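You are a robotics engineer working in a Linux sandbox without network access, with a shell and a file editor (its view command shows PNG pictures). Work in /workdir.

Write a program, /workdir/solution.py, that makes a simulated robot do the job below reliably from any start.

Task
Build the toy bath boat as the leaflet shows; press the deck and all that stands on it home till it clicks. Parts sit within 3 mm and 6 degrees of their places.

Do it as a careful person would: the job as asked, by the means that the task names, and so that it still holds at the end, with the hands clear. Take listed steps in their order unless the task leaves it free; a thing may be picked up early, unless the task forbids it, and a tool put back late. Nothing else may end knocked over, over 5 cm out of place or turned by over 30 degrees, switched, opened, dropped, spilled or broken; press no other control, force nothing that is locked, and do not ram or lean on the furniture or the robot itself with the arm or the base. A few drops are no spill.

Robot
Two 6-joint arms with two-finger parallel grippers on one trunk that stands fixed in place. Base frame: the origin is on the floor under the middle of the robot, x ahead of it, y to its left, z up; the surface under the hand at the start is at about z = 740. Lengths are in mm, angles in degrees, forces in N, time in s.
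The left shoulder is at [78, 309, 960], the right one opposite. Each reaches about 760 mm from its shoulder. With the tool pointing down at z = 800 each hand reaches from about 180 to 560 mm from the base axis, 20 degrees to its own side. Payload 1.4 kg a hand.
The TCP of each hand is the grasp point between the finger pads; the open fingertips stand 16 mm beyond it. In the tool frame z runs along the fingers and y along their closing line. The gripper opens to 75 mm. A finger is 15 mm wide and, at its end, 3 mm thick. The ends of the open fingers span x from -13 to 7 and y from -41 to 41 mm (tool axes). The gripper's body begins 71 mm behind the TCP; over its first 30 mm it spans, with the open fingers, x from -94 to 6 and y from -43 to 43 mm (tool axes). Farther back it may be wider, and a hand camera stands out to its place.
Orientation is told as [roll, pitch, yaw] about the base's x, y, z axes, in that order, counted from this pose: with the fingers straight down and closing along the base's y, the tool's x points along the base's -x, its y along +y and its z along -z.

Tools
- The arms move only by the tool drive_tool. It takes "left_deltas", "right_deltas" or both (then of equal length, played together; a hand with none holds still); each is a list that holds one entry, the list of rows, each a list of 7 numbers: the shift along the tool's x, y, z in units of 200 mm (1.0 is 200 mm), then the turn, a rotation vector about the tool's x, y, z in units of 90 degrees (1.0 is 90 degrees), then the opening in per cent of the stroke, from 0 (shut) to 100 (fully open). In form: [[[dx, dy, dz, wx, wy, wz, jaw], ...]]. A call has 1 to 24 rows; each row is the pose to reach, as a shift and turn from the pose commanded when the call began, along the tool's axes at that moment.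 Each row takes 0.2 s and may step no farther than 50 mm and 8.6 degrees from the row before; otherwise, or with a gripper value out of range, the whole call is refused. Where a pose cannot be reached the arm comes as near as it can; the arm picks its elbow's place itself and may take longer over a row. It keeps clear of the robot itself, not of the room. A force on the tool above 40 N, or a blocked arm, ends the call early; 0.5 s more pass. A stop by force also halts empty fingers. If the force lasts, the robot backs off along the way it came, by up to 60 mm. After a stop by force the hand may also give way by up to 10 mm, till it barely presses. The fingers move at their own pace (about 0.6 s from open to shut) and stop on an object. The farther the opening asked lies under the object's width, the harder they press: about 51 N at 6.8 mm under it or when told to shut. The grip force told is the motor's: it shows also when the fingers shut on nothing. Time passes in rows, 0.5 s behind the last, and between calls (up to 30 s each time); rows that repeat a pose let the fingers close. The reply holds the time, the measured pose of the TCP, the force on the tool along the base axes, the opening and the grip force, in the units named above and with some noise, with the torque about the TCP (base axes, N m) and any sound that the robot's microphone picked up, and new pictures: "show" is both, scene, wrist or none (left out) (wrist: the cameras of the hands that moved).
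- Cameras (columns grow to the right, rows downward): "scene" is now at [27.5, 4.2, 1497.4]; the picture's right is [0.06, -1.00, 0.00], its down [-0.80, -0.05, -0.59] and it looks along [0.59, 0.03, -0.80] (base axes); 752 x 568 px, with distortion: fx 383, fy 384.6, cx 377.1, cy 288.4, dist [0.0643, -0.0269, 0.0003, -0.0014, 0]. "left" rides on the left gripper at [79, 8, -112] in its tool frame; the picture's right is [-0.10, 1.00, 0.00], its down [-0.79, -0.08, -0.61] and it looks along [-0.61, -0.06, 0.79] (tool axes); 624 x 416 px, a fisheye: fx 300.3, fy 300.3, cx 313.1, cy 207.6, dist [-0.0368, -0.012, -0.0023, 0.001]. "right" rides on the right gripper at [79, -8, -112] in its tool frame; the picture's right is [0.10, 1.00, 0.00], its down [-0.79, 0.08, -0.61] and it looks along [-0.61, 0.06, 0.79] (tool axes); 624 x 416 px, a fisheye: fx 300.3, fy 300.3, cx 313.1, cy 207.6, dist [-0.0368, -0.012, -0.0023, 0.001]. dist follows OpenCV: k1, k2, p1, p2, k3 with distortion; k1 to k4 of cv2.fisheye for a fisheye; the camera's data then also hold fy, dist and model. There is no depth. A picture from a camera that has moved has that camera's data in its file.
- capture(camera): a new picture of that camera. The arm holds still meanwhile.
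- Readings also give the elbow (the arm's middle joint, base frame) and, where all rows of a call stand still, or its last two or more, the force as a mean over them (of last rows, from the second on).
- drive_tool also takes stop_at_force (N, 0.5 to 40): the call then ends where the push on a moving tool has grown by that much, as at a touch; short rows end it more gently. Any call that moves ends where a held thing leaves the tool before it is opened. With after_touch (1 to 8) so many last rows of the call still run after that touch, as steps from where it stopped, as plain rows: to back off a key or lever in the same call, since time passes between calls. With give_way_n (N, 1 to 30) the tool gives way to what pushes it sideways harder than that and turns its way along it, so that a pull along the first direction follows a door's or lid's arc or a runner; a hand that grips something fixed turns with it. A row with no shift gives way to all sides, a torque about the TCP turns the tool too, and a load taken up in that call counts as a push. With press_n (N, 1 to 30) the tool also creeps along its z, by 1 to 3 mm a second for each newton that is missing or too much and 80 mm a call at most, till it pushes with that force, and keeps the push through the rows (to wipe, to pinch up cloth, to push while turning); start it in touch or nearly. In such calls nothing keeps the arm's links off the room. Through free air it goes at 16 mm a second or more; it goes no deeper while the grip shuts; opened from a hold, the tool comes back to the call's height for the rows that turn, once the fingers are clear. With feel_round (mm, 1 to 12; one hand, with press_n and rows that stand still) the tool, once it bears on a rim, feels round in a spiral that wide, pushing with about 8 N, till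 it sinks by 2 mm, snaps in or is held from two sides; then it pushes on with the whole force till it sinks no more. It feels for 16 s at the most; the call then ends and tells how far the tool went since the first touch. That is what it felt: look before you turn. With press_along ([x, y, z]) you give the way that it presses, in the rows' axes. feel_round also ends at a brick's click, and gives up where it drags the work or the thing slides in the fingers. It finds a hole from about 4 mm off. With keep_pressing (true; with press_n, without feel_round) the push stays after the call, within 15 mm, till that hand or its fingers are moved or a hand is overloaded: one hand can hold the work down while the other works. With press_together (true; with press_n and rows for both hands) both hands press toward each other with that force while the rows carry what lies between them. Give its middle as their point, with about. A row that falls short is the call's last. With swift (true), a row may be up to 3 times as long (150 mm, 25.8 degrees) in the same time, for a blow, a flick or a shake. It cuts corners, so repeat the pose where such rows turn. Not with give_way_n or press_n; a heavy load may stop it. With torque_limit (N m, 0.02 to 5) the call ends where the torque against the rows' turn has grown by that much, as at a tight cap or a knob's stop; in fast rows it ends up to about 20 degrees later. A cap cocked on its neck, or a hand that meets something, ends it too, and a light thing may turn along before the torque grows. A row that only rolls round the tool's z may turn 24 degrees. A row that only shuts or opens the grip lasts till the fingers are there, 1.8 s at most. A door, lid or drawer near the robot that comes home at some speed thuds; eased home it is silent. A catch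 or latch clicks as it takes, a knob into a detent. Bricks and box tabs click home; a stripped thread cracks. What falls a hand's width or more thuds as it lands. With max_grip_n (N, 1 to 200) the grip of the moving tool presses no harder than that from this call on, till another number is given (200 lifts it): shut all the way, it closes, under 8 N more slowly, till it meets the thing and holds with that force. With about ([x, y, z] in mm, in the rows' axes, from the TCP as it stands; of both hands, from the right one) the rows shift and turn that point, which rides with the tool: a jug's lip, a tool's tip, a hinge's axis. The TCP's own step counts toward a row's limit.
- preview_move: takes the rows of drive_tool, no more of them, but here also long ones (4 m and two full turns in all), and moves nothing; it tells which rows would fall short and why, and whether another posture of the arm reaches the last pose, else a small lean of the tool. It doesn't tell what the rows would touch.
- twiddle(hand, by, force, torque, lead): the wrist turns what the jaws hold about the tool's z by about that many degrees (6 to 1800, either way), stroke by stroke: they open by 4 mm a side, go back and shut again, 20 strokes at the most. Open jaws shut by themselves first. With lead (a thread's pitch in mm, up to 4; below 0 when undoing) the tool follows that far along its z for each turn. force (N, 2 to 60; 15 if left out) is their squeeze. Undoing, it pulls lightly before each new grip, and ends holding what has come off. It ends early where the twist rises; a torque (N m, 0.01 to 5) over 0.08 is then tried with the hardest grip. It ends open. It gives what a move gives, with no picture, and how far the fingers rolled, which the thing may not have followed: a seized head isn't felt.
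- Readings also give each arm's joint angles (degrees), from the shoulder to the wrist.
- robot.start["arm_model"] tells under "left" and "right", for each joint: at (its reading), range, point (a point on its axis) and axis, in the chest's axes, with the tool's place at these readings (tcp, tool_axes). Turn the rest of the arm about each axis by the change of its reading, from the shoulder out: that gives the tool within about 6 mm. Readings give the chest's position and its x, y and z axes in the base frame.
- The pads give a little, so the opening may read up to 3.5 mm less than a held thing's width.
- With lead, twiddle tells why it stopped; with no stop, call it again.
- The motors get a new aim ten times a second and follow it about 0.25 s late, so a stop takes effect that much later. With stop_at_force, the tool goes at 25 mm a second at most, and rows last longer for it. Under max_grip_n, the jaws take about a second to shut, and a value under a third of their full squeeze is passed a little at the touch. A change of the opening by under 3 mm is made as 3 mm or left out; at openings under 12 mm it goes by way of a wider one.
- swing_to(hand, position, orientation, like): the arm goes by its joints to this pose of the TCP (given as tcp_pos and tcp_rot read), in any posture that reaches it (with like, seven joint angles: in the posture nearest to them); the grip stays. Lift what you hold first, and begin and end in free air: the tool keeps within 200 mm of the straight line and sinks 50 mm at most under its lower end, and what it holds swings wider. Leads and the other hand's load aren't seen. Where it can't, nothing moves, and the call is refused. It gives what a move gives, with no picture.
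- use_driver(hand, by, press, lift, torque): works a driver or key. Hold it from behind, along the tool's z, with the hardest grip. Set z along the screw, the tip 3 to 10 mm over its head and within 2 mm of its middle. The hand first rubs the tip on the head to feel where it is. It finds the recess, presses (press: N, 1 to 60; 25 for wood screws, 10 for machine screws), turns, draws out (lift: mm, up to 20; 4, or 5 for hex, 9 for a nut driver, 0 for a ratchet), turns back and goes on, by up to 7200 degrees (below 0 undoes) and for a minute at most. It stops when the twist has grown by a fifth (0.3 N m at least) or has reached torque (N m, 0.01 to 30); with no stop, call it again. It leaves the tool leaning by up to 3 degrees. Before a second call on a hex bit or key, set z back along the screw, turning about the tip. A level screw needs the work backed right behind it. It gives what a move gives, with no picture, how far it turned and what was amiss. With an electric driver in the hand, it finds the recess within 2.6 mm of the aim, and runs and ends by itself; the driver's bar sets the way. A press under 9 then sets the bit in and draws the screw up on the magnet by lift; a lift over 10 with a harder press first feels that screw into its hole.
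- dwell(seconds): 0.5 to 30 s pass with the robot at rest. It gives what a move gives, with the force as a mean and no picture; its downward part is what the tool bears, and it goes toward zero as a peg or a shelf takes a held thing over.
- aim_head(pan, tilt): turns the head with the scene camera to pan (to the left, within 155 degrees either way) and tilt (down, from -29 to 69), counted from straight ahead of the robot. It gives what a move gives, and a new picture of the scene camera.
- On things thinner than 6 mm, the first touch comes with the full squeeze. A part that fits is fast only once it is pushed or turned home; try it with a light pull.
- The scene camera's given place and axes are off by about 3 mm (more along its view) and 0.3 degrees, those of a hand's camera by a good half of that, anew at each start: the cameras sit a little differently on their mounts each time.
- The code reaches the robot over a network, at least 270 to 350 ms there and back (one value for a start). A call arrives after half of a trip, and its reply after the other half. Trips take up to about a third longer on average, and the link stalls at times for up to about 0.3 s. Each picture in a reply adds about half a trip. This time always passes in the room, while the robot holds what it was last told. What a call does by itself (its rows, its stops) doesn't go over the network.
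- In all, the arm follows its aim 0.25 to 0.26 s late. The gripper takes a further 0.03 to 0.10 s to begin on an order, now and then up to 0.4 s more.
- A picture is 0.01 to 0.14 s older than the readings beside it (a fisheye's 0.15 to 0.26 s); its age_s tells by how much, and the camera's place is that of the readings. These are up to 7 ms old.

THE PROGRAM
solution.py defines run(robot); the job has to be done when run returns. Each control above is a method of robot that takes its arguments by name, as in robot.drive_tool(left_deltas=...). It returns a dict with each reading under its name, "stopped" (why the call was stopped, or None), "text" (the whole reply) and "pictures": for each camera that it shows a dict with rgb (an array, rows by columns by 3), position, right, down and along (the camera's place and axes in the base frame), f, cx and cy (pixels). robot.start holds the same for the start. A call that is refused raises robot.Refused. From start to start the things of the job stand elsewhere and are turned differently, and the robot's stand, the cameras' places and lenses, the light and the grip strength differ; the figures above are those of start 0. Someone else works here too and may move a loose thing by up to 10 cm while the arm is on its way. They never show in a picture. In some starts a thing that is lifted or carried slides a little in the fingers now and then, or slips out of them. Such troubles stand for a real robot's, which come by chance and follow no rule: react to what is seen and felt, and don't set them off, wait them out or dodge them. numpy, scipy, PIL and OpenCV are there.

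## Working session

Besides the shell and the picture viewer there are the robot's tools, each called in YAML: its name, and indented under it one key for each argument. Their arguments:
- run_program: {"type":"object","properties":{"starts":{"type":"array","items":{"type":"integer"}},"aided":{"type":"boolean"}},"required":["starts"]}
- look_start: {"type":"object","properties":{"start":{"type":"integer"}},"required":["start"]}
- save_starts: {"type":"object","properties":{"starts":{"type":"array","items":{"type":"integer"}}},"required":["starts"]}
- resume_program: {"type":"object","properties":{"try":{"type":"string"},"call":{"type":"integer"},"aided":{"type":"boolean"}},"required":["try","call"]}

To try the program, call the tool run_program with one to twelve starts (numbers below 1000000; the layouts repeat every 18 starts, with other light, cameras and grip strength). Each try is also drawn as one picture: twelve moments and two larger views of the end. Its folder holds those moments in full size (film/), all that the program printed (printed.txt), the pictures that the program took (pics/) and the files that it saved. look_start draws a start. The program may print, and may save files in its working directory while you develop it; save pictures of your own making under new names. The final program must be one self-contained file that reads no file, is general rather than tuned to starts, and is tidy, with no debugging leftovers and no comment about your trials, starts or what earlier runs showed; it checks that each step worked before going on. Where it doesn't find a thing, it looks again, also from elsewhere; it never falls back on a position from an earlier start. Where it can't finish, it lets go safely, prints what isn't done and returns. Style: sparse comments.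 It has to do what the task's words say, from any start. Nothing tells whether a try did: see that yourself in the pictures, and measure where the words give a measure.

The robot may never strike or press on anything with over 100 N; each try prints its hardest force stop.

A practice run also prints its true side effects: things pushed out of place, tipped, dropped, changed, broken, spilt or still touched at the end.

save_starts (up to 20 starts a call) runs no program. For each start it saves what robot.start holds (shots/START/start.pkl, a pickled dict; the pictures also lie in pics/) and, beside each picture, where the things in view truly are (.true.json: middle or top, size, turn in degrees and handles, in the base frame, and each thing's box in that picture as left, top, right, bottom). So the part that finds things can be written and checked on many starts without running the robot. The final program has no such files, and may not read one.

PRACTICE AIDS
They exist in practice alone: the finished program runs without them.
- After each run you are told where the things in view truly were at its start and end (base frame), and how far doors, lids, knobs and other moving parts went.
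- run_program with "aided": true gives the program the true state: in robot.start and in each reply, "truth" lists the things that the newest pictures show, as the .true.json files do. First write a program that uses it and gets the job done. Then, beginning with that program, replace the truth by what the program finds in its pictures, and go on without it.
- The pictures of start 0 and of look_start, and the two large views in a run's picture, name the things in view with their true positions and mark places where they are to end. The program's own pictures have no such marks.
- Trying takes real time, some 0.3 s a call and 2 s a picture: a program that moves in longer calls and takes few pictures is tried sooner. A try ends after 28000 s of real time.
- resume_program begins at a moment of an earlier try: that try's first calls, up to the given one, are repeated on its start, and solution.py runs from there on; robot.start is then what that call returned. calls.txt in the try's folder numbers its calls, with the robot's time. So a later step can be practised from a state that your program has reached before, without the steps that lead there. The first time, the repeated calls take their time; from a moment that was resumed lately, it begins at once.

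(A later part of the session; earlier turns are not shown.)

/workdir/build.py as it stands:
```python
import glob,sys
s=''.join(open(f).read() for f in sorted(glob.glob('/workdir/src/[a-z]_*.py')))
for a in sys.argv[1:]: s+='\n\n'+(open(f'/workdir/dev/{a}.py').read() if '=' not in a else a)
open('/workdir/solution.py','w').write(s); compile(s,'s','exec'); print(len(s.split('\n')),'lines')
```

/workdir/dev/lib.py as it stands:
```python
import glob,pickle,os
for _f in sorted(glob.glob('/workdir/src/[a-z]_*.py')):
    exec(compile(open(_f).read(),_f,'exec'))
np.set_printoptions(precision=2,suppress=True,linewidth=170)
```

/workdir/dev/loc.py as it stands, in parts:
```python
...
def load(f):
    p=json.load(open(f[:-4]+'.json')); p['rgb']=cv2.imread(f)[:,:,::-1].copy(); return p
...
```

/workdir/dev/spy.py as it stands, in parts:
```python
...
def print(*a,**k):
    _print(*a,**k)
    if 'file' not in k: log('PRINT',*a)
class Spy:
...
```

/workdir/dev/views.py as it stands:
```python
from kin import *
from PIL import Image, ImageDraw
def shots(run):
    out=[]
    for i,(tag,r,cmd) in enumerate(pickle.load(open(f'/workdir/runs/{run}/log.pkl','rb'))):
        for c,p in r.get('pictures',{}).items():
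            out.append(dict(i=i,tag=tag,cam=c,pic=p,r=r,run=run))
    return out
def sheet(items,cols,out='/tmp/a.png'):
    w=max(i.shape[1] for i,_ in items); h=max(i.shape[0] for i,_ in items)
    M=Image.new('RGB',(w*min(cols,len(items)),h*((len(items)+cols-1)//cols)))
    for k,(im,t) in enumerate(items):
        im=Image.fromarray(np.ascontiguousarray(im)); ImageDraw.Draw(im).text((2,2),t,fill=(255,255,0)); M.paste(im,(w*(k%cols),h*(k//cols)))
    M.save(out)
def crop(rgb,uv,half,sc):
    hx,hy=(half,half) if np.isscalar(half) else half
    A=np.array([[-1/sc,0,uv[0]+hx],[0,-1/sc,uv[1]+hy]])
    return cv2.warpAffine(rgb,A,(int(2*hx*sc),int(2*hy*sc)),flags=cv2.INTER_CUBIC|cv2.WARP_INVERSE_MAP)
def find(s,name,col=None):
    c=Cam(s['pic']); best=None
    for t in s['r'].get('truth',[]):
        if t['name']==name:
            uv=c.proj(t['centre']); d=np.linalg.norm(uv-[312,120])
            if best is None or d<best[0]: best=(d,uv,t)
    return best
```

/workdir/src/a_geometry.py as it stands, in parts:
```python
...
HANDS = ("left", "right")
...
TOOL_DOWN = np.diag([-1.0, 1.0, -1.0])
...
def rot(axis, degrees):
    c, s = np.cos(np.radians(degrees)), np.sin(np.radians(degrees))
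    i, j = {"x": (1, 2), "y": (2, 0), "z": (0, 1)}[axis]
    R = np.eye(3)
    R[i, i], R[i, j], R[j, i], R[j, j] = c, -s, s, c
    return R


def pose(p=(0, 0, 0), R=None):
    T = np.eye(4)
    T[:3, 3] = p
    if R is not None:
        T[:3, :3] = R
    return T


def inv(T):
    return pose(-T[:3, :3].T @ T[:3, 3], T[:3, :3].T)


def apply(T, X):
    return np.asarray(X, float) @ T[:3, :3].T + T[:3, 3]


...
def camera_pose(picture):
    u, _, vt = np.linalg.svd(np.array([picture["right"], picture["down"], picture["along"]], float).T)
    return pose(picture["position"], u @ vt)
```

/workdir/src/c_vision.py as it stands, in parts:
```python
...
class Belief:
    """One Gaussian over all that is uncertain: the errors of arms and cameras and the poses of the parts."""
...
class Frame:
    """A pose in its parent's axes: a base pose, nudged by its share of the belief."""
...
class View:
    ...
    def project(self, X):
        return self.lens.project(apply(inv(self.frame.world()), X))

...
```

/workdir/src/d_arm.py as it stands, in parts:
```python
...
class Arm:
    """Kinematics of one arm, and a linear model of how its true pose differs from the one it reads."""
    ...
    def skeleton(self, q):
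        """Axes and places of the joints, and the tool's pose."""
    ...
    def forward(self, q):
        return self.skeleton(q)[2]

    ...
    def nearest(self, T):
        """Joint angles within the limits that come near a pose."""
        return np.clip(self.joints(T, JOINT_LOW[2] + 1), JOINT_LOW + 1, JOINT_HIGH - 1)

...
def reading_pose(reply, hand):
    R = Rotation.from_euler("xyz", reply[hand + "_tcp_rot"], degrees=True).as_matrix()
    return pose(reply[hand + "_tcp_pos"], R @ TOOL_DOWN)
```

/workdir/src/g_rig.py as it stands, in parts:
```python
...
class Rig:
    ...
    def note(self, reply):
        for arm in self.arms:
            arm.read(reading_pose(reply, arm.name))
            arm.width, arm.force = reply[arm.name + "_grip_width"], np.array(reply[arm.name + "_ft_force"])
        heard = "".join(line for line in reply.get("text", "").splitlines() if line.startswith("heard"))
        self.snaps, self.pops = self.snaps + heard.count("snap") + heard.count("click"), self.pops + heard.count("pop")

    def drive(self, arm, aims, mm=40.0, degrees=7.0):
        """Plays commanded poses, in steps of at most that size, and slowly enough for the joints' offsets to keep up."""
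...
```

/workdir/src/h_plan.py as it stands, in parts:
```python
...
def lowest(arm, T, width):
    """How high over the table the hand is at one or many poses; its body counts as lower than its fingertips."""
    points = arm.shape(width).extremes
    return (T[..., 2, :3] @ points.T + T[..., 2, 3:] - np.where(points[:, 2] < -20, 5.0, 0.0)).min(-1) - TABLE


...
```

```bash
cd /workdir && cat src/a_geometry.py; sed -n 1,216p src/b_shapes.py
```

```text
"""Builds the toy bath boat: finds the parts by fitting their shapes to the pictures and presses them home in the leaflet's order."""
import collections
import copy
import functools
import itertools

import cv2
import numpy as np
from scipy.spatial import ConvexHull
from scipy.spatial.transform import Rotation

TABLE = 740.0
HANDS = ("left", "right")
UP = np.array([0.0, 0.0, 1.0])
TOOL_DOWN = np.diag([-1.0, 1.0, -1.0])


# ---------------------------------------------------------------- geometry

def rot(axis, degrees):
    c, s = np.cos(np.radians(degrees)), np.sin(np.radians(degrees))
    i, j = {"x": (1, 2), "y": (2, 0), "z": (0, 1)}[axis]
    R = np.eye(3)
    R[i, i], R[i, j], R[j, i], R[j, j] = c, -s, s, c
    return R


def pose(p=(0, 0, 0), R=None):
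    T = np.eye(4)
    T[:3, 3] = p
    if R is not None:
        T[:3, :3] = R
    return T


def inv(T):
    return pose(-T[:3, :3].T @ T[:3, 3], T[:3, :3].T)


def apply(T, X):
    return np.asarray(X, float) @ T[:3, :3].T + T[:3, 3]


def unit(v):
    return v / (np.linalg.norm(v, axis=-1, keepdims=True) + 1e-12)


def turn(w):
    return Rotation.from_rotvec(w).as_matrix()


def rotvec(R):
    return Rotation.from_matrix(R).as_rotvec()


def nudge(T, d):
    """Shifts T by d[:3] and turns it about its own origin by d[3:], both in the parent's axes."""
    return pose(T[:3, 3] + d[:3], turn(d[3:]) @ T[:3, :3])


def gap(A, B):
    """The nudge that takes B to A."""
    return np.r_[A[:3, 3] - B[:3, 3], rotvec(A[:3, :3] @ B[:3, :3].T)]


def shifted(T, d):
    return pose(T[:3, 3] + d, T[:3, :3])


def heading(v):
    return np.degrees(np.arctan2(v[1], v[0]))


def wrap(a, period=360.0):
    return (a + period / 2) % period - period / 2


def angle(a, b):
    return np.degrees(np.arccos(np.clip(unit(a) @ unit(b), -1, 1)))


def aligning(a, b):
    """The shortest turn that takes direction a to direction b."""
    axis = np.cross(a, b)
    return turn(unit(axis if np.linalg.norm(axis) > 1e-6 else np.cross(a, [0.6, 0.8, 0.01])) * np.radians(angle(a, b)))


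def ramp(x, zero, one):
    return np.clip((x - zero) / (one - zero), 0, 1)


def spread(*sigmas):
    """Covariance from three standard deviations in mm and three in degrees."""
    return np.diag(np.r_[sigmas[:3], np.radians(sigmas[3:])] ** 2)


def lever(r):
    """Takes a small shift and turn of one point of a body to those of the point r from it."""
    A = np.eye(6)
    A[:3, 3:] = np.cross(np.eye(3), r).T
    return A


def between(A, B, mm, degrees, least=1):
    """Poses in even steps from A (left out) to B."""
    d = gap(B, A)
    n = int(np.ceil(max(np.linalg.norm(d[:3]) / mm, np.degrees(np.linalg.norm(d[3:])) / degrees, least, 1)))
    return [nudge(A, d * (k + 1) / n) for k in range(n)]


class Lens:
    def __init__(self, picture):
        self.f = np.array([picture["f"], picture.get("fy", picture["f"])])
        self.c = np.array([picture["cx"], picture["cy"]])
        self.k = np.r_[picture.get("dist", []), np.zeros(5)][:5]
        self.fisheye = picture.get("model") == "fisheye"

    def _stretch(self, t2):
        k = self.k
        return 1 + t2 * (k[0] + t2 * (k[1] + t2 * (k[2] + t2 * k[3])))

    def _distort(self, x, y):
        k, r2 = self.k, np.minimum(x * x + y * y, 2.6)
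        g = 1 + r2 * (k[0] + r2 * (k[1] + r2 * k[4]))
        return np.stack([x * g + 2 * k[2] * x * y + k[3] * (r2 + 2 * x * x),
                         y * g + 2 * k[3] * x * y + k[2] * (r2 + 2 * y * y)], -1)

    def project(self, X):
        if self.fisheye:
            r = np.hypot(X[..., 0], X[..., 1]) + 1e-9
            t = np.arctan2(r, X[..., 2])
            xy = X[..., :2] * (t * self._stretch(np.minimum(t * t, 2.0)) / r)[..., None]
        else:
            z = np.maximum(X[..., 2], 1.0)
            xy = self._distort(X[..., 0] / z, X[..., 1] / z)
        return xy * self.f + self.c

    def rays(self, uv):
        xy = (np.asarray(uv, float) - self.c) / self.f
        if self.fisheye:
            r = np.hypot(xy[..., 0], xy[..., 1]) + 1e-9
            t = r
            for _ in range(6):
                t = r / self._stretch(np.minimum(t * t, 2.0))
            return np.concatenate([xy * (np.sin(t) / r)[..., None], np.cos(t)[..., None]], -1)
        n = xy
        for _ in range(8):
            n = n + xy - self._distort(n[..., 0], n[..., 1])
        return unit(np.concatenate([n, np.ones_like(n[..., :1])], -1))

    def slope(self, X):
        """Pixels per mm along the camera's axes, N x 2 x 3."""
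        return np.stack([self.project(X + e * 0.05) - self.project(X - e * 0.05) for e in np.eye(3)], -1) * 10


def camera_pose(picture):
    u, _, vt = np.linalg.svd(np.array([picture["right"], picture["down"], picture["along"]], float).T)
    return pose(picture["position"], u @ vt)


# ---------------------------------------------------------------- shapes

def prism(outline, z0, z1):
    return np.array([(x, y, z) for z in (z0, z1) for x, y in outline], float)


def box(x0, x1, y0, y1, z0, z1):
    return prism([(x0, y0), (x1, y0), (x1, y1), (x0, y1)], z0, z1)


def lathe(profile, x=0.0, y=0.0, sides=24):
    a = np.arange(sides) * 2 * np.pi / sides
    return np.concatenate([np.c_[x + r * np.cos(a), y + r * np.sin(a), np.full(sides, z)] for r, z in profile])


def peg(x, y, r, z0, z1, bevel):
    return lathe([(r, z0), (r, z1 - bevel), (r - bevel, z1)], x, y, 16)


def plug(x, a, b, z0, z1, bevel):
    return np.r_[box(x - a, x + a, -b, b, z0, z1 - bevel),
                 box(x - a + bevel, x + a - bevel, bevel - b, b - bevel, z1, z1)[:4]]


def soft_box(a, b, z0, z1, r, r_low=None):
    points = []
    for z, sign, rz in ((z0, -1, r if r_low is None else r_low), (z1, 1, r)):
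        for e in np.radians([0, 30, 60, 90]):
            for k, (sx, sy) in enumerate(((1, 1), (-1, 1), (-1, -1), (1, -1))):
                for t in np.radians(90 * k + np.array([0, 30, 60, 90])):
                    out = r - rz + rz * np.cos(e)
                    points.append((sx * (a - r) + out * np.cos(t), sy * (b - r) + out * np.sin(t),
                                   z + sign * rz * (np.sin(e) - 1)))
    return np.array(points)


def inset(outline, d):
    P = np.array(outline, float)
    n = unit(np.roll(P, -1, 0) - P) @ [[0, 1], [-1, 0]]
    m = np.roll(n, 1, 0)
    return P + d * (n + m) / (1 + (n * m).sum(1))[:, None]


def across(points):
    return points[:, [0, 2, 1]]


class Shape:
    """A union of convex solids, each with its paint, and points sampled along their edges."""

    def __init__(self, solids, step=1.5):
        self.solids = solids
        self.planes, self.balls, volumes, rows, first = [], [], [], [], 0
        for index, (points, _) in enumerate(solids):
            hull = ConvexHull(points)
            eq = hull.equations
            self.planes.append(eq[np.unique(eq.round(4), axis=0, return_index=True)[1]])
            volumes.append(hull.volume)
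            middle = (points.min(0) + points.max(0)) / 2
            self.balls.append(np.r_[middle, np.linalg.norm(points - middle, axis=1).max()])
            for f, (corners, neighbours) in enumerate(zip(hull.simplices, hull.neighbors)):
                for k, g in enumerate(neighbours):
                    i, j = np.delete(corners, k)
                    if g > f and eq[f, :3] @ eq[g, :3] < 0.9995:
                        n = max(1, int(round(np.linalg.norm(points[i] - points[j]) / step)))
                        rows += [(index, first + i, first + j, (m + 0.5) / n, *eq[f, :3], *eq[g, :3]) for m in range(n)]
            first += len(points)
        rows = np.array(rows)
        self.balls = np.array(self.balls)
        self.corners = np.concatenate([points for points, _ in solids])
        self.paints = np.array([PAINTS.index(paint) for _, paint in solids])
        self.owner, self.ends, self.along = rows[:, 0].astype(int), rows[:, 1:3].astype(int), rows[:, 3:4]
        a, b = self.corners[self.ends[:, 0]], self.corners[self.ends[:, 1]]
        self.points, self.tangents = a + (b - a) * self.along, unit(b - a)
        self.faces = rows[:, 4:].reshape(-1, 2, 3)
        self.sharp = (self.faces[:, 0] * self.faces[:, 1]).sum(1) < 0.4
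        self.low, self.high = self.corners.min(0), self.corners.max(0)
        self.middle = (self.low + self.high) / 2
        self.radius = np.linalg.norm(self.corners - self.middle, axis=1).max()
        self.boxes = [(points.min(0), points.max(0)) for points, _ in solids]
        self.centre = np.average(self.balls[:, :3], 0, volumes)
        wrapping = ConvexHull(self.corners)
        self.extremes, self.facets, self.area = self.corners[wrapping.vertices], wrapping.equations, wrapping.area / 4
        probes = np.r_[self.extremes, self.corners, self.points]
        self.probes = probes[np.unique(np.floor(probes / 2.5), axis=0, return_index=True)[1]]

    def cast(self, origin, rays):
        """Depth, paint and surface normal where each ray first meets the shape."""
        depth, paint, normal = np.full(len(rays), np.inf), np.zeros(len(rays), int), np.zeros((len(rays), 3))
        to = self.middle - origin
        toward = np.flatnonzero(to @ to - np.maximum(rays @ to, 0) ** 2 < self.radius ** 2 + 0.1)
        to = self.balls[:, :3] - origin
        near = (to * to).sum(1) - np.maximum(rays[toward] @ to.T, 0) ** 2 < self.balls[:, 3] ** 2 + 0.1
        for index in np.flatnonzero(near.any(0)):
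            which, planes = toward[near[:, index]], self.planes[index]
            rate = rays[which] @ planes[:, :3].T
            rate[rate == 0] = 1e-12
            t = -(planes[:, :3] @ origin + planes[:, 3]) / rate
            entries = np.where(rate < 0, t, -np.inf)
            face = entries.argmax(1)
            enter = entries[np.arange(len(which)), face]
            hit = (enter < np.where(rate > 0, t, np.inf).min(1)) & (enter > 0) & (enter < depth[which])
            which = which[hit]
            depth[which], paint[which], normal[which] = enter[hit], self.paints[index], planes[face[hit], :3]
        return depth, paint, normal

    def toppled(self, R):
        """How the shape comes to rest when it is set down so turned."""
        down, heights = -R[2], -(self.facets[:, :3] @ self.centre + self.facets[:, 3])
        for _ in range(12):
            down = self.facets[(self.facets[:, :3] @ down / heights).argmax(), :3]
        return aligning(R @ down, -UP) @ R

    def distance(self, X, limit):
        """How far the nearest of the points is from the shape (below zero inside), up to the limit."""
        X = X[((X > self.low - limit) & (X < self.high + limit)).all(1)]
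        for planes, (low, high) in zip(self.planes, self.boxes) if len(X) else ():
            near = X[((X > low - limit) & (X < high + limit)).all(1)]
            if len(near):
                limit = min(limit, (near @ planes[:, :3].T + planes[:, 3]).max(1).min())
        return limit


# Colours as seen when the table is scaled to (1, 1, 1).
COLOURS = {
    "table": (0.93, 0.93, 0.93), "red": (1.0, 0.32, 0.29), "beige": (1.25, 0.98, 0.58), "white": (1.42, 1.4, 1.37),
    "black": (0.36, 0.36, 0.34), "green": (0.31, 0.7, 0.38), "blue": (0.38, 0.6, 0.98), "yellow": (1.45, 1.18, 0.38),
    "orange": (1.25, 0.68, 0.35), "steel": (0.92, 0.92, 0.9), "wood": (1.1, 0.82, 0.55), "finger": (0.44, 0.43, 0.42),
    "glass": (0.3, 0.37, 0.5),
}
PAINTS = list(COLOURS)


def clearance(a, A, b, B, limit):
    """The gap between shape a at pose A and shape b at pose B, up to the limit."""
    T = inv(A) @ B
    if np.linalg.norm(apply(T, b.middle) - a.middle) > a.radius + b.radius + limit:
        return limit
    return b.distance(apply(inv(T), a.probes), a.distance(apply(T, b.probes), limit))


def painted(paint, *solids):
    return [(points, paint) for points in solids]


HULL_OUTLINE = np.array([(-102.3, -19.8), (-94.4, -29), (43.2, -29), (78.5, -18.9), (103.4, 0),
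                         (78.5, 18.9), (43.2, 29), (-94.4, 29), (-102.3, 19.8)])


def hull_solids():
    outer, inner = HULL_OUTLINE, inset(HULL_OUTLINE, 2.9)
    solids = [prism(outer, 0, 3)]
    solids += [prism([outer[i - 1], outer[i], inner[i], inner[i - 1]], 0, 40) for i in (0, 1, 3, 4, 5, 6, 8)]
    for s, aft, fore in ((-1, 1, 2), (1, 7, 6)):
        solids += [prism([outer[i], inner[i], (x, 26.1 * s), (x, 29 * s)], 0, 40) for i, x in ((aft, -17.9), (fore, -10.3))]
        solids += [box(-17.9, -10.3, 26.1 * s, 29 * s, 0, 26.1), box(7.2, 49.2, 11.9 * s, 14.4 * s, 0, 9.6),
                   box(28.2 + 21 * s, 28.2 + 23.5 * s, -14.4, 14.4, 0, 9.6)]
    return painted("red", *solids)


def axle_solids():
    solids = painted("steel", across(lathe([(2.5, -33), (2.5, 33)], sides=12)))
    for s in (-1, 1):
        solids += painted("green", across(lathe([(22, 36.9 * s), (22, 38.9 * s)])),
                          across(lathe([(8.7, 31 * s), (8.7, 44.8 * s)], sides=12)),
                          *[box(-26.9, 26.9, 31 * s, 44.8 * s, -0.9, 0.9) @ rot("y", 22.5 + 45 * k).T for k in range(4)])
    return solids


def ring_solids():
    section = ((6.6, 1), (7.6, 0), (13.8, 0), (16, 2.2), (16, 6.8), (13.8, 9), (7.6, 9), (6.6, 8))
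    return painted("orange", *[np.array([(r * np.cos(t), r * np.sin(t), z) for t in np.radians([a, a + 18]) for r, z in section])
                               for a in range(0, 360, 18)])


# Each part upright, its origin under its middle (the axle's on its axis), x toward the bow.
SHAPES = {name: Shape(solids) for name, solids in {
    "hull": hull_solids(),
    "ballast": painted("steel", box(-20, 20, -11, 11, 0, 18)),
    "axle": axle_solids(),
    "deck": painted("beige", prism(inset(HULL_OUTLINE, 3.8), 0, 8), prism(HULL_OUTLINE, 8, 12.4),
                    plug(-17.1, 33.2, 14.2, 11, 20.8, 1), peg(-79.5, 0, 5.7, 11, 33.6, 1), peg(72.4, 0, 2.9, 11, 23.4, 0.8),
                    peg(42.2, 16.1, 2.9, 11, 19.4, 0.8), peg(42.2, -16.1, 2.9, 11, 19.4, 0.8)),
    "bollard": painted("black", lathe([(6.3, 0), (6.3, 13)]), lathe([(7.5, 12), (7.5, 14.5), (5, 15.7), (2, 16)])),
    "ring": ring_solids(),
    "cabin": painted("white", soft_box(40, 20, 0, 27.9, 2.6, 1), peg(-28.2, 0, 4.9, 27, 36.1, 1),
                     peg(-4.1, 0, 4.9, 27, 36.1, 1), plug(24.2, 7.9, 12.1, 27, 35.8, 1))
    + painted("glass", *[across(lathe([(4, -20.1), (4, 20.1)], x, 16.4, 16)) for x in (-27.2, -9.1, 9.1, 27.2)]),
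    "stack": painted("yellow", lathe([(9, 0), (9, 29)])) + painted("black", lathe([(9, 29), (9, 40)])),
    "wheelhouse": painted("blue", soft_box(13, 18, 0, 25.5, 2.3, 1), plug(0, 7.5, 11.7, 24, 32, 1))
    + painted("glass", box(0, 13.1, -12.8, 12.8, 12.7, 21.3), box(-9, 9, -18.1, 18.1, 12.7, 21.3)),
    "roof": painted("red", soft_box(15, 22, 0, 10.4, 3.7, 1), peg(0, 0, 2.8, 9, 19, 0.8)),
    "beacon": painted("green", lathe([(7.5, 0)] + [(7.5 * np.cos(e), 10.5 + 7.5 * np.sin(e)) for e in np.radians(range(0, 81, 20))])),
    "mast": painted("white", lathe([(7, 0), (7, 16.9), (4.7, 19.9)]), lathe([(4.7, 5), (4.7, 80.2)]), peg(0, 0, 3.1, 79, 90, 0.8)),
    "pennant": painted("blue", lathe([(6, 0), (6, 19), (4, 21)]), across(prism([(-5, 1.5), (-5, 19.5), (-34.3, 10.6)], -0.8, 0.8))),
    "board": painted("wood", box(-70, 70, -27.8, 27.8, 0, 9.8), *[peg(x, 0, 2.9, 9, 20, 0.8) for x in (-43, 43)]),
}.items()}

FINGERTIP = 15.5
FINGER_SECTIONS = ((FINGERTIP, -5.9, 6.7, 2.8, 0.1), (-10.8, -27.7, 6.5, 7.6, 0.6),
                   (-46.6, -65.3, 6.1, 23, 4.3), (-60.8, -65.3, 6.1, 26.3, 4.3))


@functools.lru_cache(maxsize=None)
def gripper(width, side, whole=True):
    """The gripper at an opening, in the tool's axes; its fingers alone unless whole."""
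    solids, h = [box(-9, 11.5, width / 2 - 34.6, width / 2 + 20, -72.8, -66.3)], width / 2
    for s in (-1, 1):
        cuts = [np.array([(back, s * (h + relief), z), (front, s * h, z), (front, s * (h + thick), z), (back, s * (h + relief + 3), z)])
                for z, back, front, thick, relief in FINGER_SECTIONS]
        solids += [np.concatenate(cuts[:2]), np.concatenate(cuts[1:])]
    if whole:
        solids += [box(-96, 6, -44, 44, -86, -69), box(-97, -64, -h - 8, h + 8, -70, -46), lathe([(33, -210), (33, -85)], -44, 0, 12),
                   box(-15, 70, 0, 14, -124, -112), box(78, 96, -7, 23, -138, -112), box(62, 82, -7, 23, -130, -114)]
    return Shape(painted("finger", *[points * [1, side, 1] for points in solids]), 4.0 if whole else 1.5)
```

```bash
cd /workdir/dev && cat > /tmp/t.py <<'E'
import sys; sys.path.insert(0,'/workdir/dev')
from lib import *
import views
np.set_printoptions(precision=1,suppress=True)
S=views.shots('005_start1')
b=Belief(); A={n:Arm(n,b) for n in HANDS}
it=[]
for s in S:
    print(s['i'],s['tag'],s['cam'])
    im=s['pic']['rgb'].copy(); v=View(s['pic'],Frame(camera_pose(s['pic'])),[])
    for n,a in A.items():
        q=a.nearest(reading_pose(s['r'],n)); ax,pl,T=a.skeleton(q)
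        for k in range(2,6):
            for t in np.linspace(-60,60,13):
                X=pl[k]+ax[k]*t
                if (inv(camera_pose(s['pic']))@np.r_[X,1])[2]>20:
                    p=v.project(X); cv2.circle(im,tuple(np.round(p).astype(int)),3 if t==0 else 1,[(255,0,0),(0,255,0),(0,255,255),(255,255,0)][k-2],-1)
    it.append((im,f"{s['i']} {s['tag']} {s['cam']}"))
views.sheet([i for i in it if 'other' in i[1]][:6],3)
E
python /tmp/t.py
```

```text
0 start scene
0 start right
0 start left
53 go left
54 own left
55 other right
56 own left
57 other right
58 own left
59 other right
60 own left
61 other right
62 own left
63 other right
64 own left
65 other right
```

View /tmp/a.png

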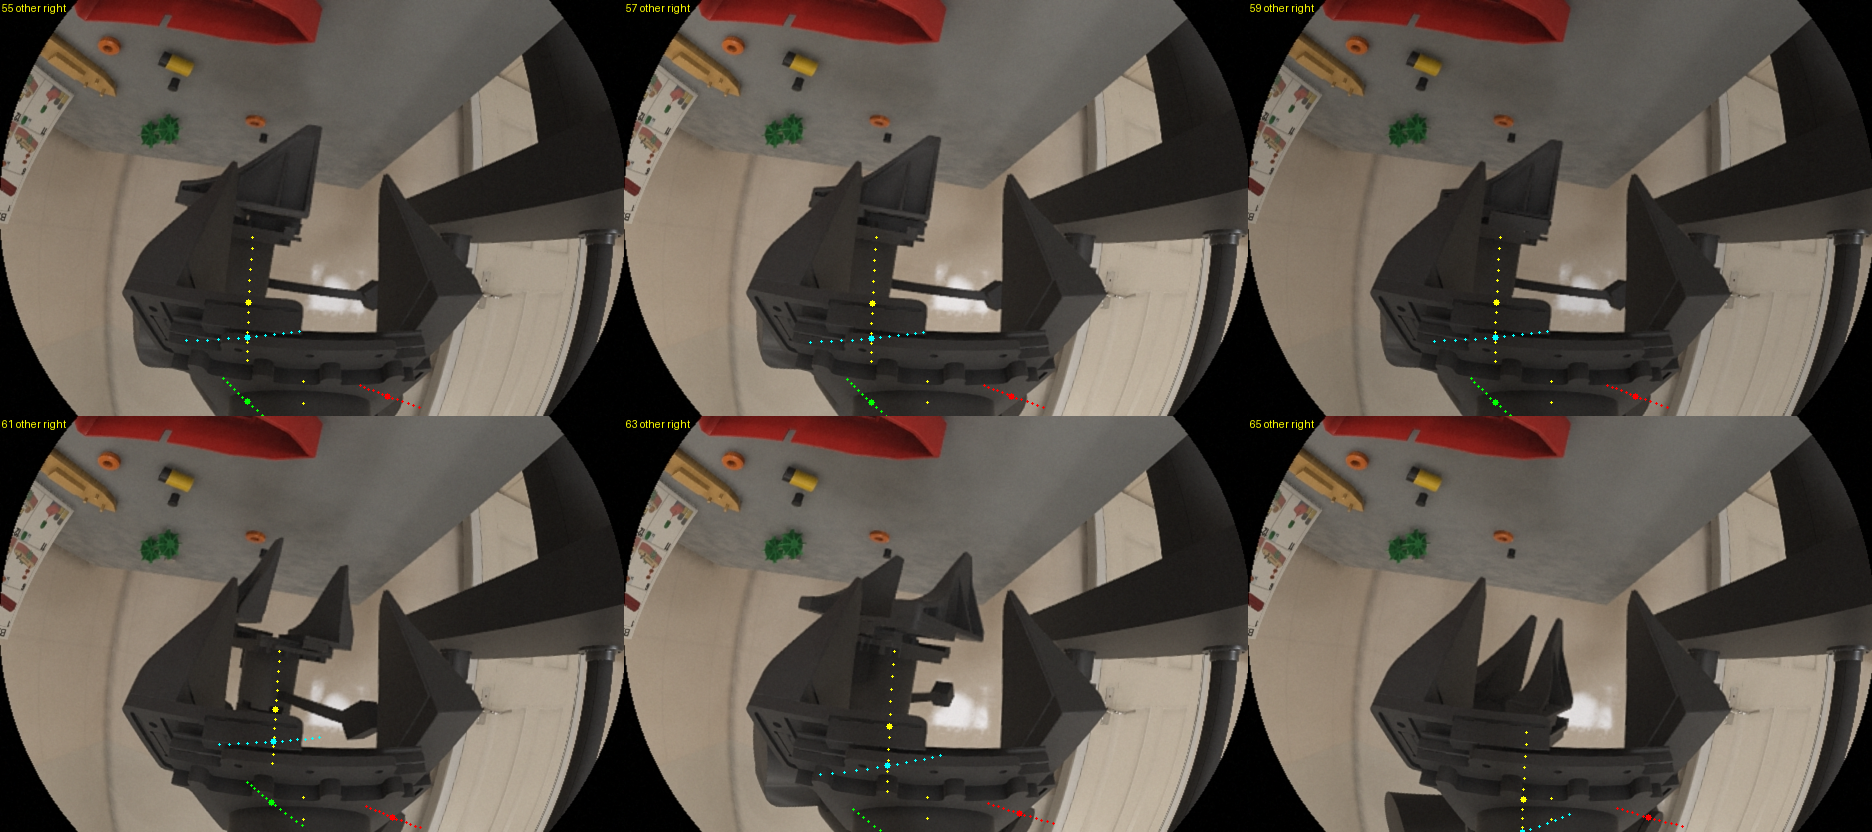

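```bash
cd /workdir && cat > dev/exp9.py <<'E'
def run(robot):
    import pickle
    robot=Spy(robot); rig=Rig(robot); L,R=rig.arms; out=[]
    rig.note(robot.aim_head(pan=0,tilt=50))
    def snap(cam):
        r=robot.capture(camera=cam); out.append((cam,r['pictures'][cam],[a.q.copy() for a in rig.arms]))
    def goto(arm,q):
        q=np.array(q,float); q0=arm.q.copy(); n=int(np.abs(q-q0).max()/3)+1
        rig.drive(arm,[arm.forward(q0+(q-q0)*(k+1)/n) for k in range(n)])
    snap('scene')
    goto(R,R.nearest(pose((330,-200,1000),rot('x',50)@rot('z',90)@rot('z',180)@TOOL_DOWN)) if 0 else [10,10,90,60,150,-60])
    for q in ([20,35,100,45,90,0],[20,35,100,45,130,0],[20,35,100,45,50,0],[20,35,100,0,90,0],[45,35,100,45,90,0],[45,25,100,-20,120,0]):
        goto(L,q); snap('scene'); snap('right')
    pickle.dump(out,open('wrist.pkl','wb'))
E
cat > /tmp/t.py <<'E'
import sys; sys.path.insert(0,'/workdir/dev')
from lib import *
np.set_printoptions(precision=2,suppress=True)
b=Belief(); L=Arm('left',b); R=Arm('right',b)
for q in ([20,35,100,45,90,0],[20,35,100,45,130,0],[20,35,100,45,50,0],[20,35,100,0,90,0],[45,35,100,45,90,0],[45,25,100,-20,120,0]):
    ax,pl,T=L.skeleton(np.array(q,float)); print(pl[4],T[:3,3],lowest(L,T,75))
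for q in ([10,10,90,60,150,-60],[10,10,90,60,30,-60],[10,10,90,40,30,60],[10,10,100,40,20,90],[10,10,100,40,20,-90]):
    ax,pl,T=R.skeleton(np.array(q,float)); print(q,T[:3,3],'cam',apply(T,[79,-8,-112]),T[:3,:3]@[-.61,.06,.79],T[:3,2],lowest(R,T,75))
E
python /tmp/t.py
```

```text
[423.75 167.61 971.44] [382.4  182.66 805.14] 49.64138517278252
[423.75 167.61 971.44] [418.96 283.1  844.05] 66.07732846047884
[423.75 167.61 971.44] [345.84  82.21 844.05] 66.07732846047884
[472.92 149.71 993.12] [554.18 120.13 844.41] 88.71315673910578
[333.72  26.28 971.44] [302.6   57.4  805.14] 49.64138517278252
[ 369.82   -9.82 1088.74] [ 518.93  -41.34 1008.96] 195.42904781841253
[10, 10, 90, 60, 150, -60] [ 422.49 -401.67 1112.35] cam [ 341.81 -354.17 1212.76] [ 0.6  -0.31 -0.74] [ 0.32 -0.82 -0.47] 305.19398320128585
[10, 10, 90, 60, 30, -60] [ 394.7  -114.09 1050.33] cam [ 389.95 -250.18 1032.88] [0.04 0.98 0.17] [ 0.02  0.88 -0.47] 271.32874835692644
[10, 10, 90, 40, 30, 60] [ 406.39  -73.33 1127.29] cam [ 311.85 -155.79 1183.08] [ 0.72  0.57 -0.4 ] [ 0.17  0.91 -0.38] 334.93148096021514
[10, 10, 100, 40, 20, 90] [ 386.12  -68.53 1115.04] cam [ 337.46 -156.55 1208.5 ] [ 0.37  0.61 -0.7 ] [ 0.01  0.96 -0.3 ] 281.9760765690826
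[10, 10, 100, 40, 20, -90] [ 432.06  -91.   1043.43] cam [ 479.54 -216.93 1016.31] [-0.37  0.9   0.23] [ 0.01  0.96 -0.3 ] 249.9747550516047
```

```bash
cd /workdir && cat > dev/exp9.py <<'E'
def run(robot):
    import pickle
    robot=Spy(robot); rig=Rig(robot); L,R=rig.arms; out=[]
    rig.note(robot.aim_head(pan=10,tilt=50))
    def snap(cam):
        r=robot.capture(camera=cam); out.append((cam,r['pictures'][cam],[a.q.copy() for a in rig.arms]))
    def goto(arm,q):
        q=np.array(q,float); q0=arm.q.copy(); n=int(np.abs(q-q0).max()/2.5)+1
        rig.drive(arm,[arm.forward(q0+(q-q0)*(k+1)/n) for k in range(n)])
    snap('scene')
    goto(R,[-5,15,105,35,15,80])
    for q in ([20,35,100,45,90,0],[20,35,100,45,130,0],[20,35,100,45,50,0],[20,35,100,0,90,0],[-10,35,100,45,90,0],[-10,35,100,45,120,0]):
        goto(L,q); snap('scene'); snap('right')
    pickle.dump(out,open('wrist.pkl','wb'))
E
cat > /tmp/t.py <<'E'
import sys; sys.path.insert(0,'/workdir/dev')
from lib import *
np.set_printoptions(precision=2,suppress=True)
b=Belief(); L=Arm('left',b); R=Arm('right',b)
for q in ([-5,15,105,35,15,80],[-5,15,105,35,15,60],[-5,15,105,35,15,100]):
    ax,pl,T=R.skeleton(np.array(q,float)); print(q,T[:3,3],'cam',apply(T,[79,-8,-112]),T[:3,:3]@[-.61,.06,.79],T[:3,2],lowest(R,T,75),apply(inv(T),[424,168,971]))
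E
python /tmp/t.py; python build.py spy exp9
```

```text
[-5, 15, 105, 35, 15, 80] [ 428.98 -159.78 1073.09] cam [ 358.5  -242.36 1157.13] [ 0.53  0.57 -0.63] [ 0.19  0.95 -0.23] 236.52350298591068 [ 21.35 -70.91 335.26]
[-5, 15, 105, 35, 15, 60] [ 418.02 -160.18 1062.45] cam [ 329.73 -244.31 1125.49] [ 0.67  0.58 -0.47] [ 0.19  0.95 -0.23] 238.62946791254308 [ 41.66 -44.28 335.26]
[-5, 15, 105, 35, 15, 100] [ 442.78 -160.98 1079.55] cam [ 396.   -244.91 1177.62] [ 0.35  0.58 -0.74] [ 0.19  0.95 -0.23] 242.57796188152213 [ -6.84 -88.98 335.26]
2194 lines
```

run_program:
  starts: [1]
  aided: true

```text
start 1: the program ran to its end; ended at 44 s after 23 calls; force stops 0; side effects: none; picture: runs/023_start1/film.png
truly, at the start (base frame, mm): red boat hull middle [486.0, -91.0, 760.0], turned 161.0 degrees; steel ballast block middle [687.0, 366.0, 749.0], turned 53.0 degrees; green paddle axle middle [660.0, 251.0, 765.0], turned 125.0 degrees; orange life ring middle [469.0, 201.0, 744.0], turned -143.0 degrees; orange life ring middle [629.0, -4.0, 744.0], turned 171.0 degrees; beige boat deck middle [716.0, 26.0, 757.0], turned 103.0 degrees; black bollard middle [461.0, 269.0, 748.0], turned 23.0 degrees; black bollard middle [570.0, 92.0, 748.0], turned -86.0 degrees; white cabin middle [699.0, -150.0, 758.0], turned 160.0 degrees; blue wheelhouse middle [416.0, -308.0, 753.0], turned -113.0 degrees; red roof middle [485.0, -331.0, 749.0], turned -110.0 degrees; green beacon middle [429.0, -391.0, 749.0], turned 4.0 degrees; white mast middle [634.0, -293.0, 795.0], turned -71.0 degrees; blue pennant middle [367.0, -397.0, 744.0], turned 69.0 degrees; yellow smokestack middle [547.0, 37.0, 749.0], turned -41.0 degrees; yellow smokestack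 middle [552.0, -356.0, 749.0], turned 71.0 degrees
truly, at the end (base frame, mm): red boat hull middle [486.0, -91.0, 760.0], turned 161.0 degrees; steel ballast block middle [687.0, 366.0, 749.0], turned 53.0 degrees; green paddle axle middle [660.0, 251.0, 765.0], turned 125.0 degrees; orange life ring middle [415.0, 227.0, 744.0], turned -146.0 degrees; orange life ring middle [629.0, -4.0, 744.0], turned 171.0 degrees; beige boat deck middle [716.0, 26.0, 757.0], turned 103.0 degrees; black bollard middle [461.0, 269.0, 748.0], turned 23.0 degrees; black bollard middle [570.0, 92.0, 748.0], turned -86.0 degrees; white cabin middle [699.0, -150.0, 758.0], turned 160.0 degrees; blue wheelhouse middle [416.0, -308.0, 753.0], turned -113.0 degrees; red roof middle [485.0, -331.0, 749.0], turned -110.0 degrees; green beacon middle [429.0, -391.0, 749.0], turned 4.0 degrees; white mast middle [634.0, -293.0, 795.0], turned -71.0 degrees; blue pennant middle [367.0, -397.0, 744.0], turned 69.0 degrees; yellow smokestack middle [547.0, 37.0, 749.0], turned -41.0 degrees; yellow smokestack middle [552.0, -356.0, 749.0], turned 71.0 degrees
```

```bash
cd /workdir/dev && cat > t40.py <<'E'
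from lib import *
import views
b=Belief(); A=[Arm(n,b) for n in HANDS]
D=pickle.load(open('/workdir/runs/023_start1/wrist.pkl','rb'))
it=[]
for cam,pic,qs in D[1:]:
    v=View(pic,Frame(camera_pose(pic)),[]); ax,pl,T=A[0].skeleton(qs[0]); c=v.project(pl[4]); sc=3 if cam=='right' else 3.2; h=78 if cam=='right' else 73
    M=np.array([[1/sc,0,c[0]-h],[0,1/sc,c[1]-h]]); im=cv2.warpAffine(pic['rgb'],M,(468,468),flags=cv2.INTER_CUBIC|cv2.WARP_INVERSE_MAP)
    im=(255*(im/255.)**.6).astype(np.uint8)
    for k in range(3,6):
        for t in np.arange(-100,101,10):
            p=(v.project(pl[k]+ax[k]*t)-c+h)*sc; cv2.circle(im,tuple(np.round(p).astype(int)),3 if t%50==0 else 1,[(0,255,0),(0,255,255),(255,255,0)][k-3],-1)
    it.append((im,f"{cam} {qs[0].round()}"))
views.sheet(it,4)
E
python t40.py
```

```text
(no output)
```

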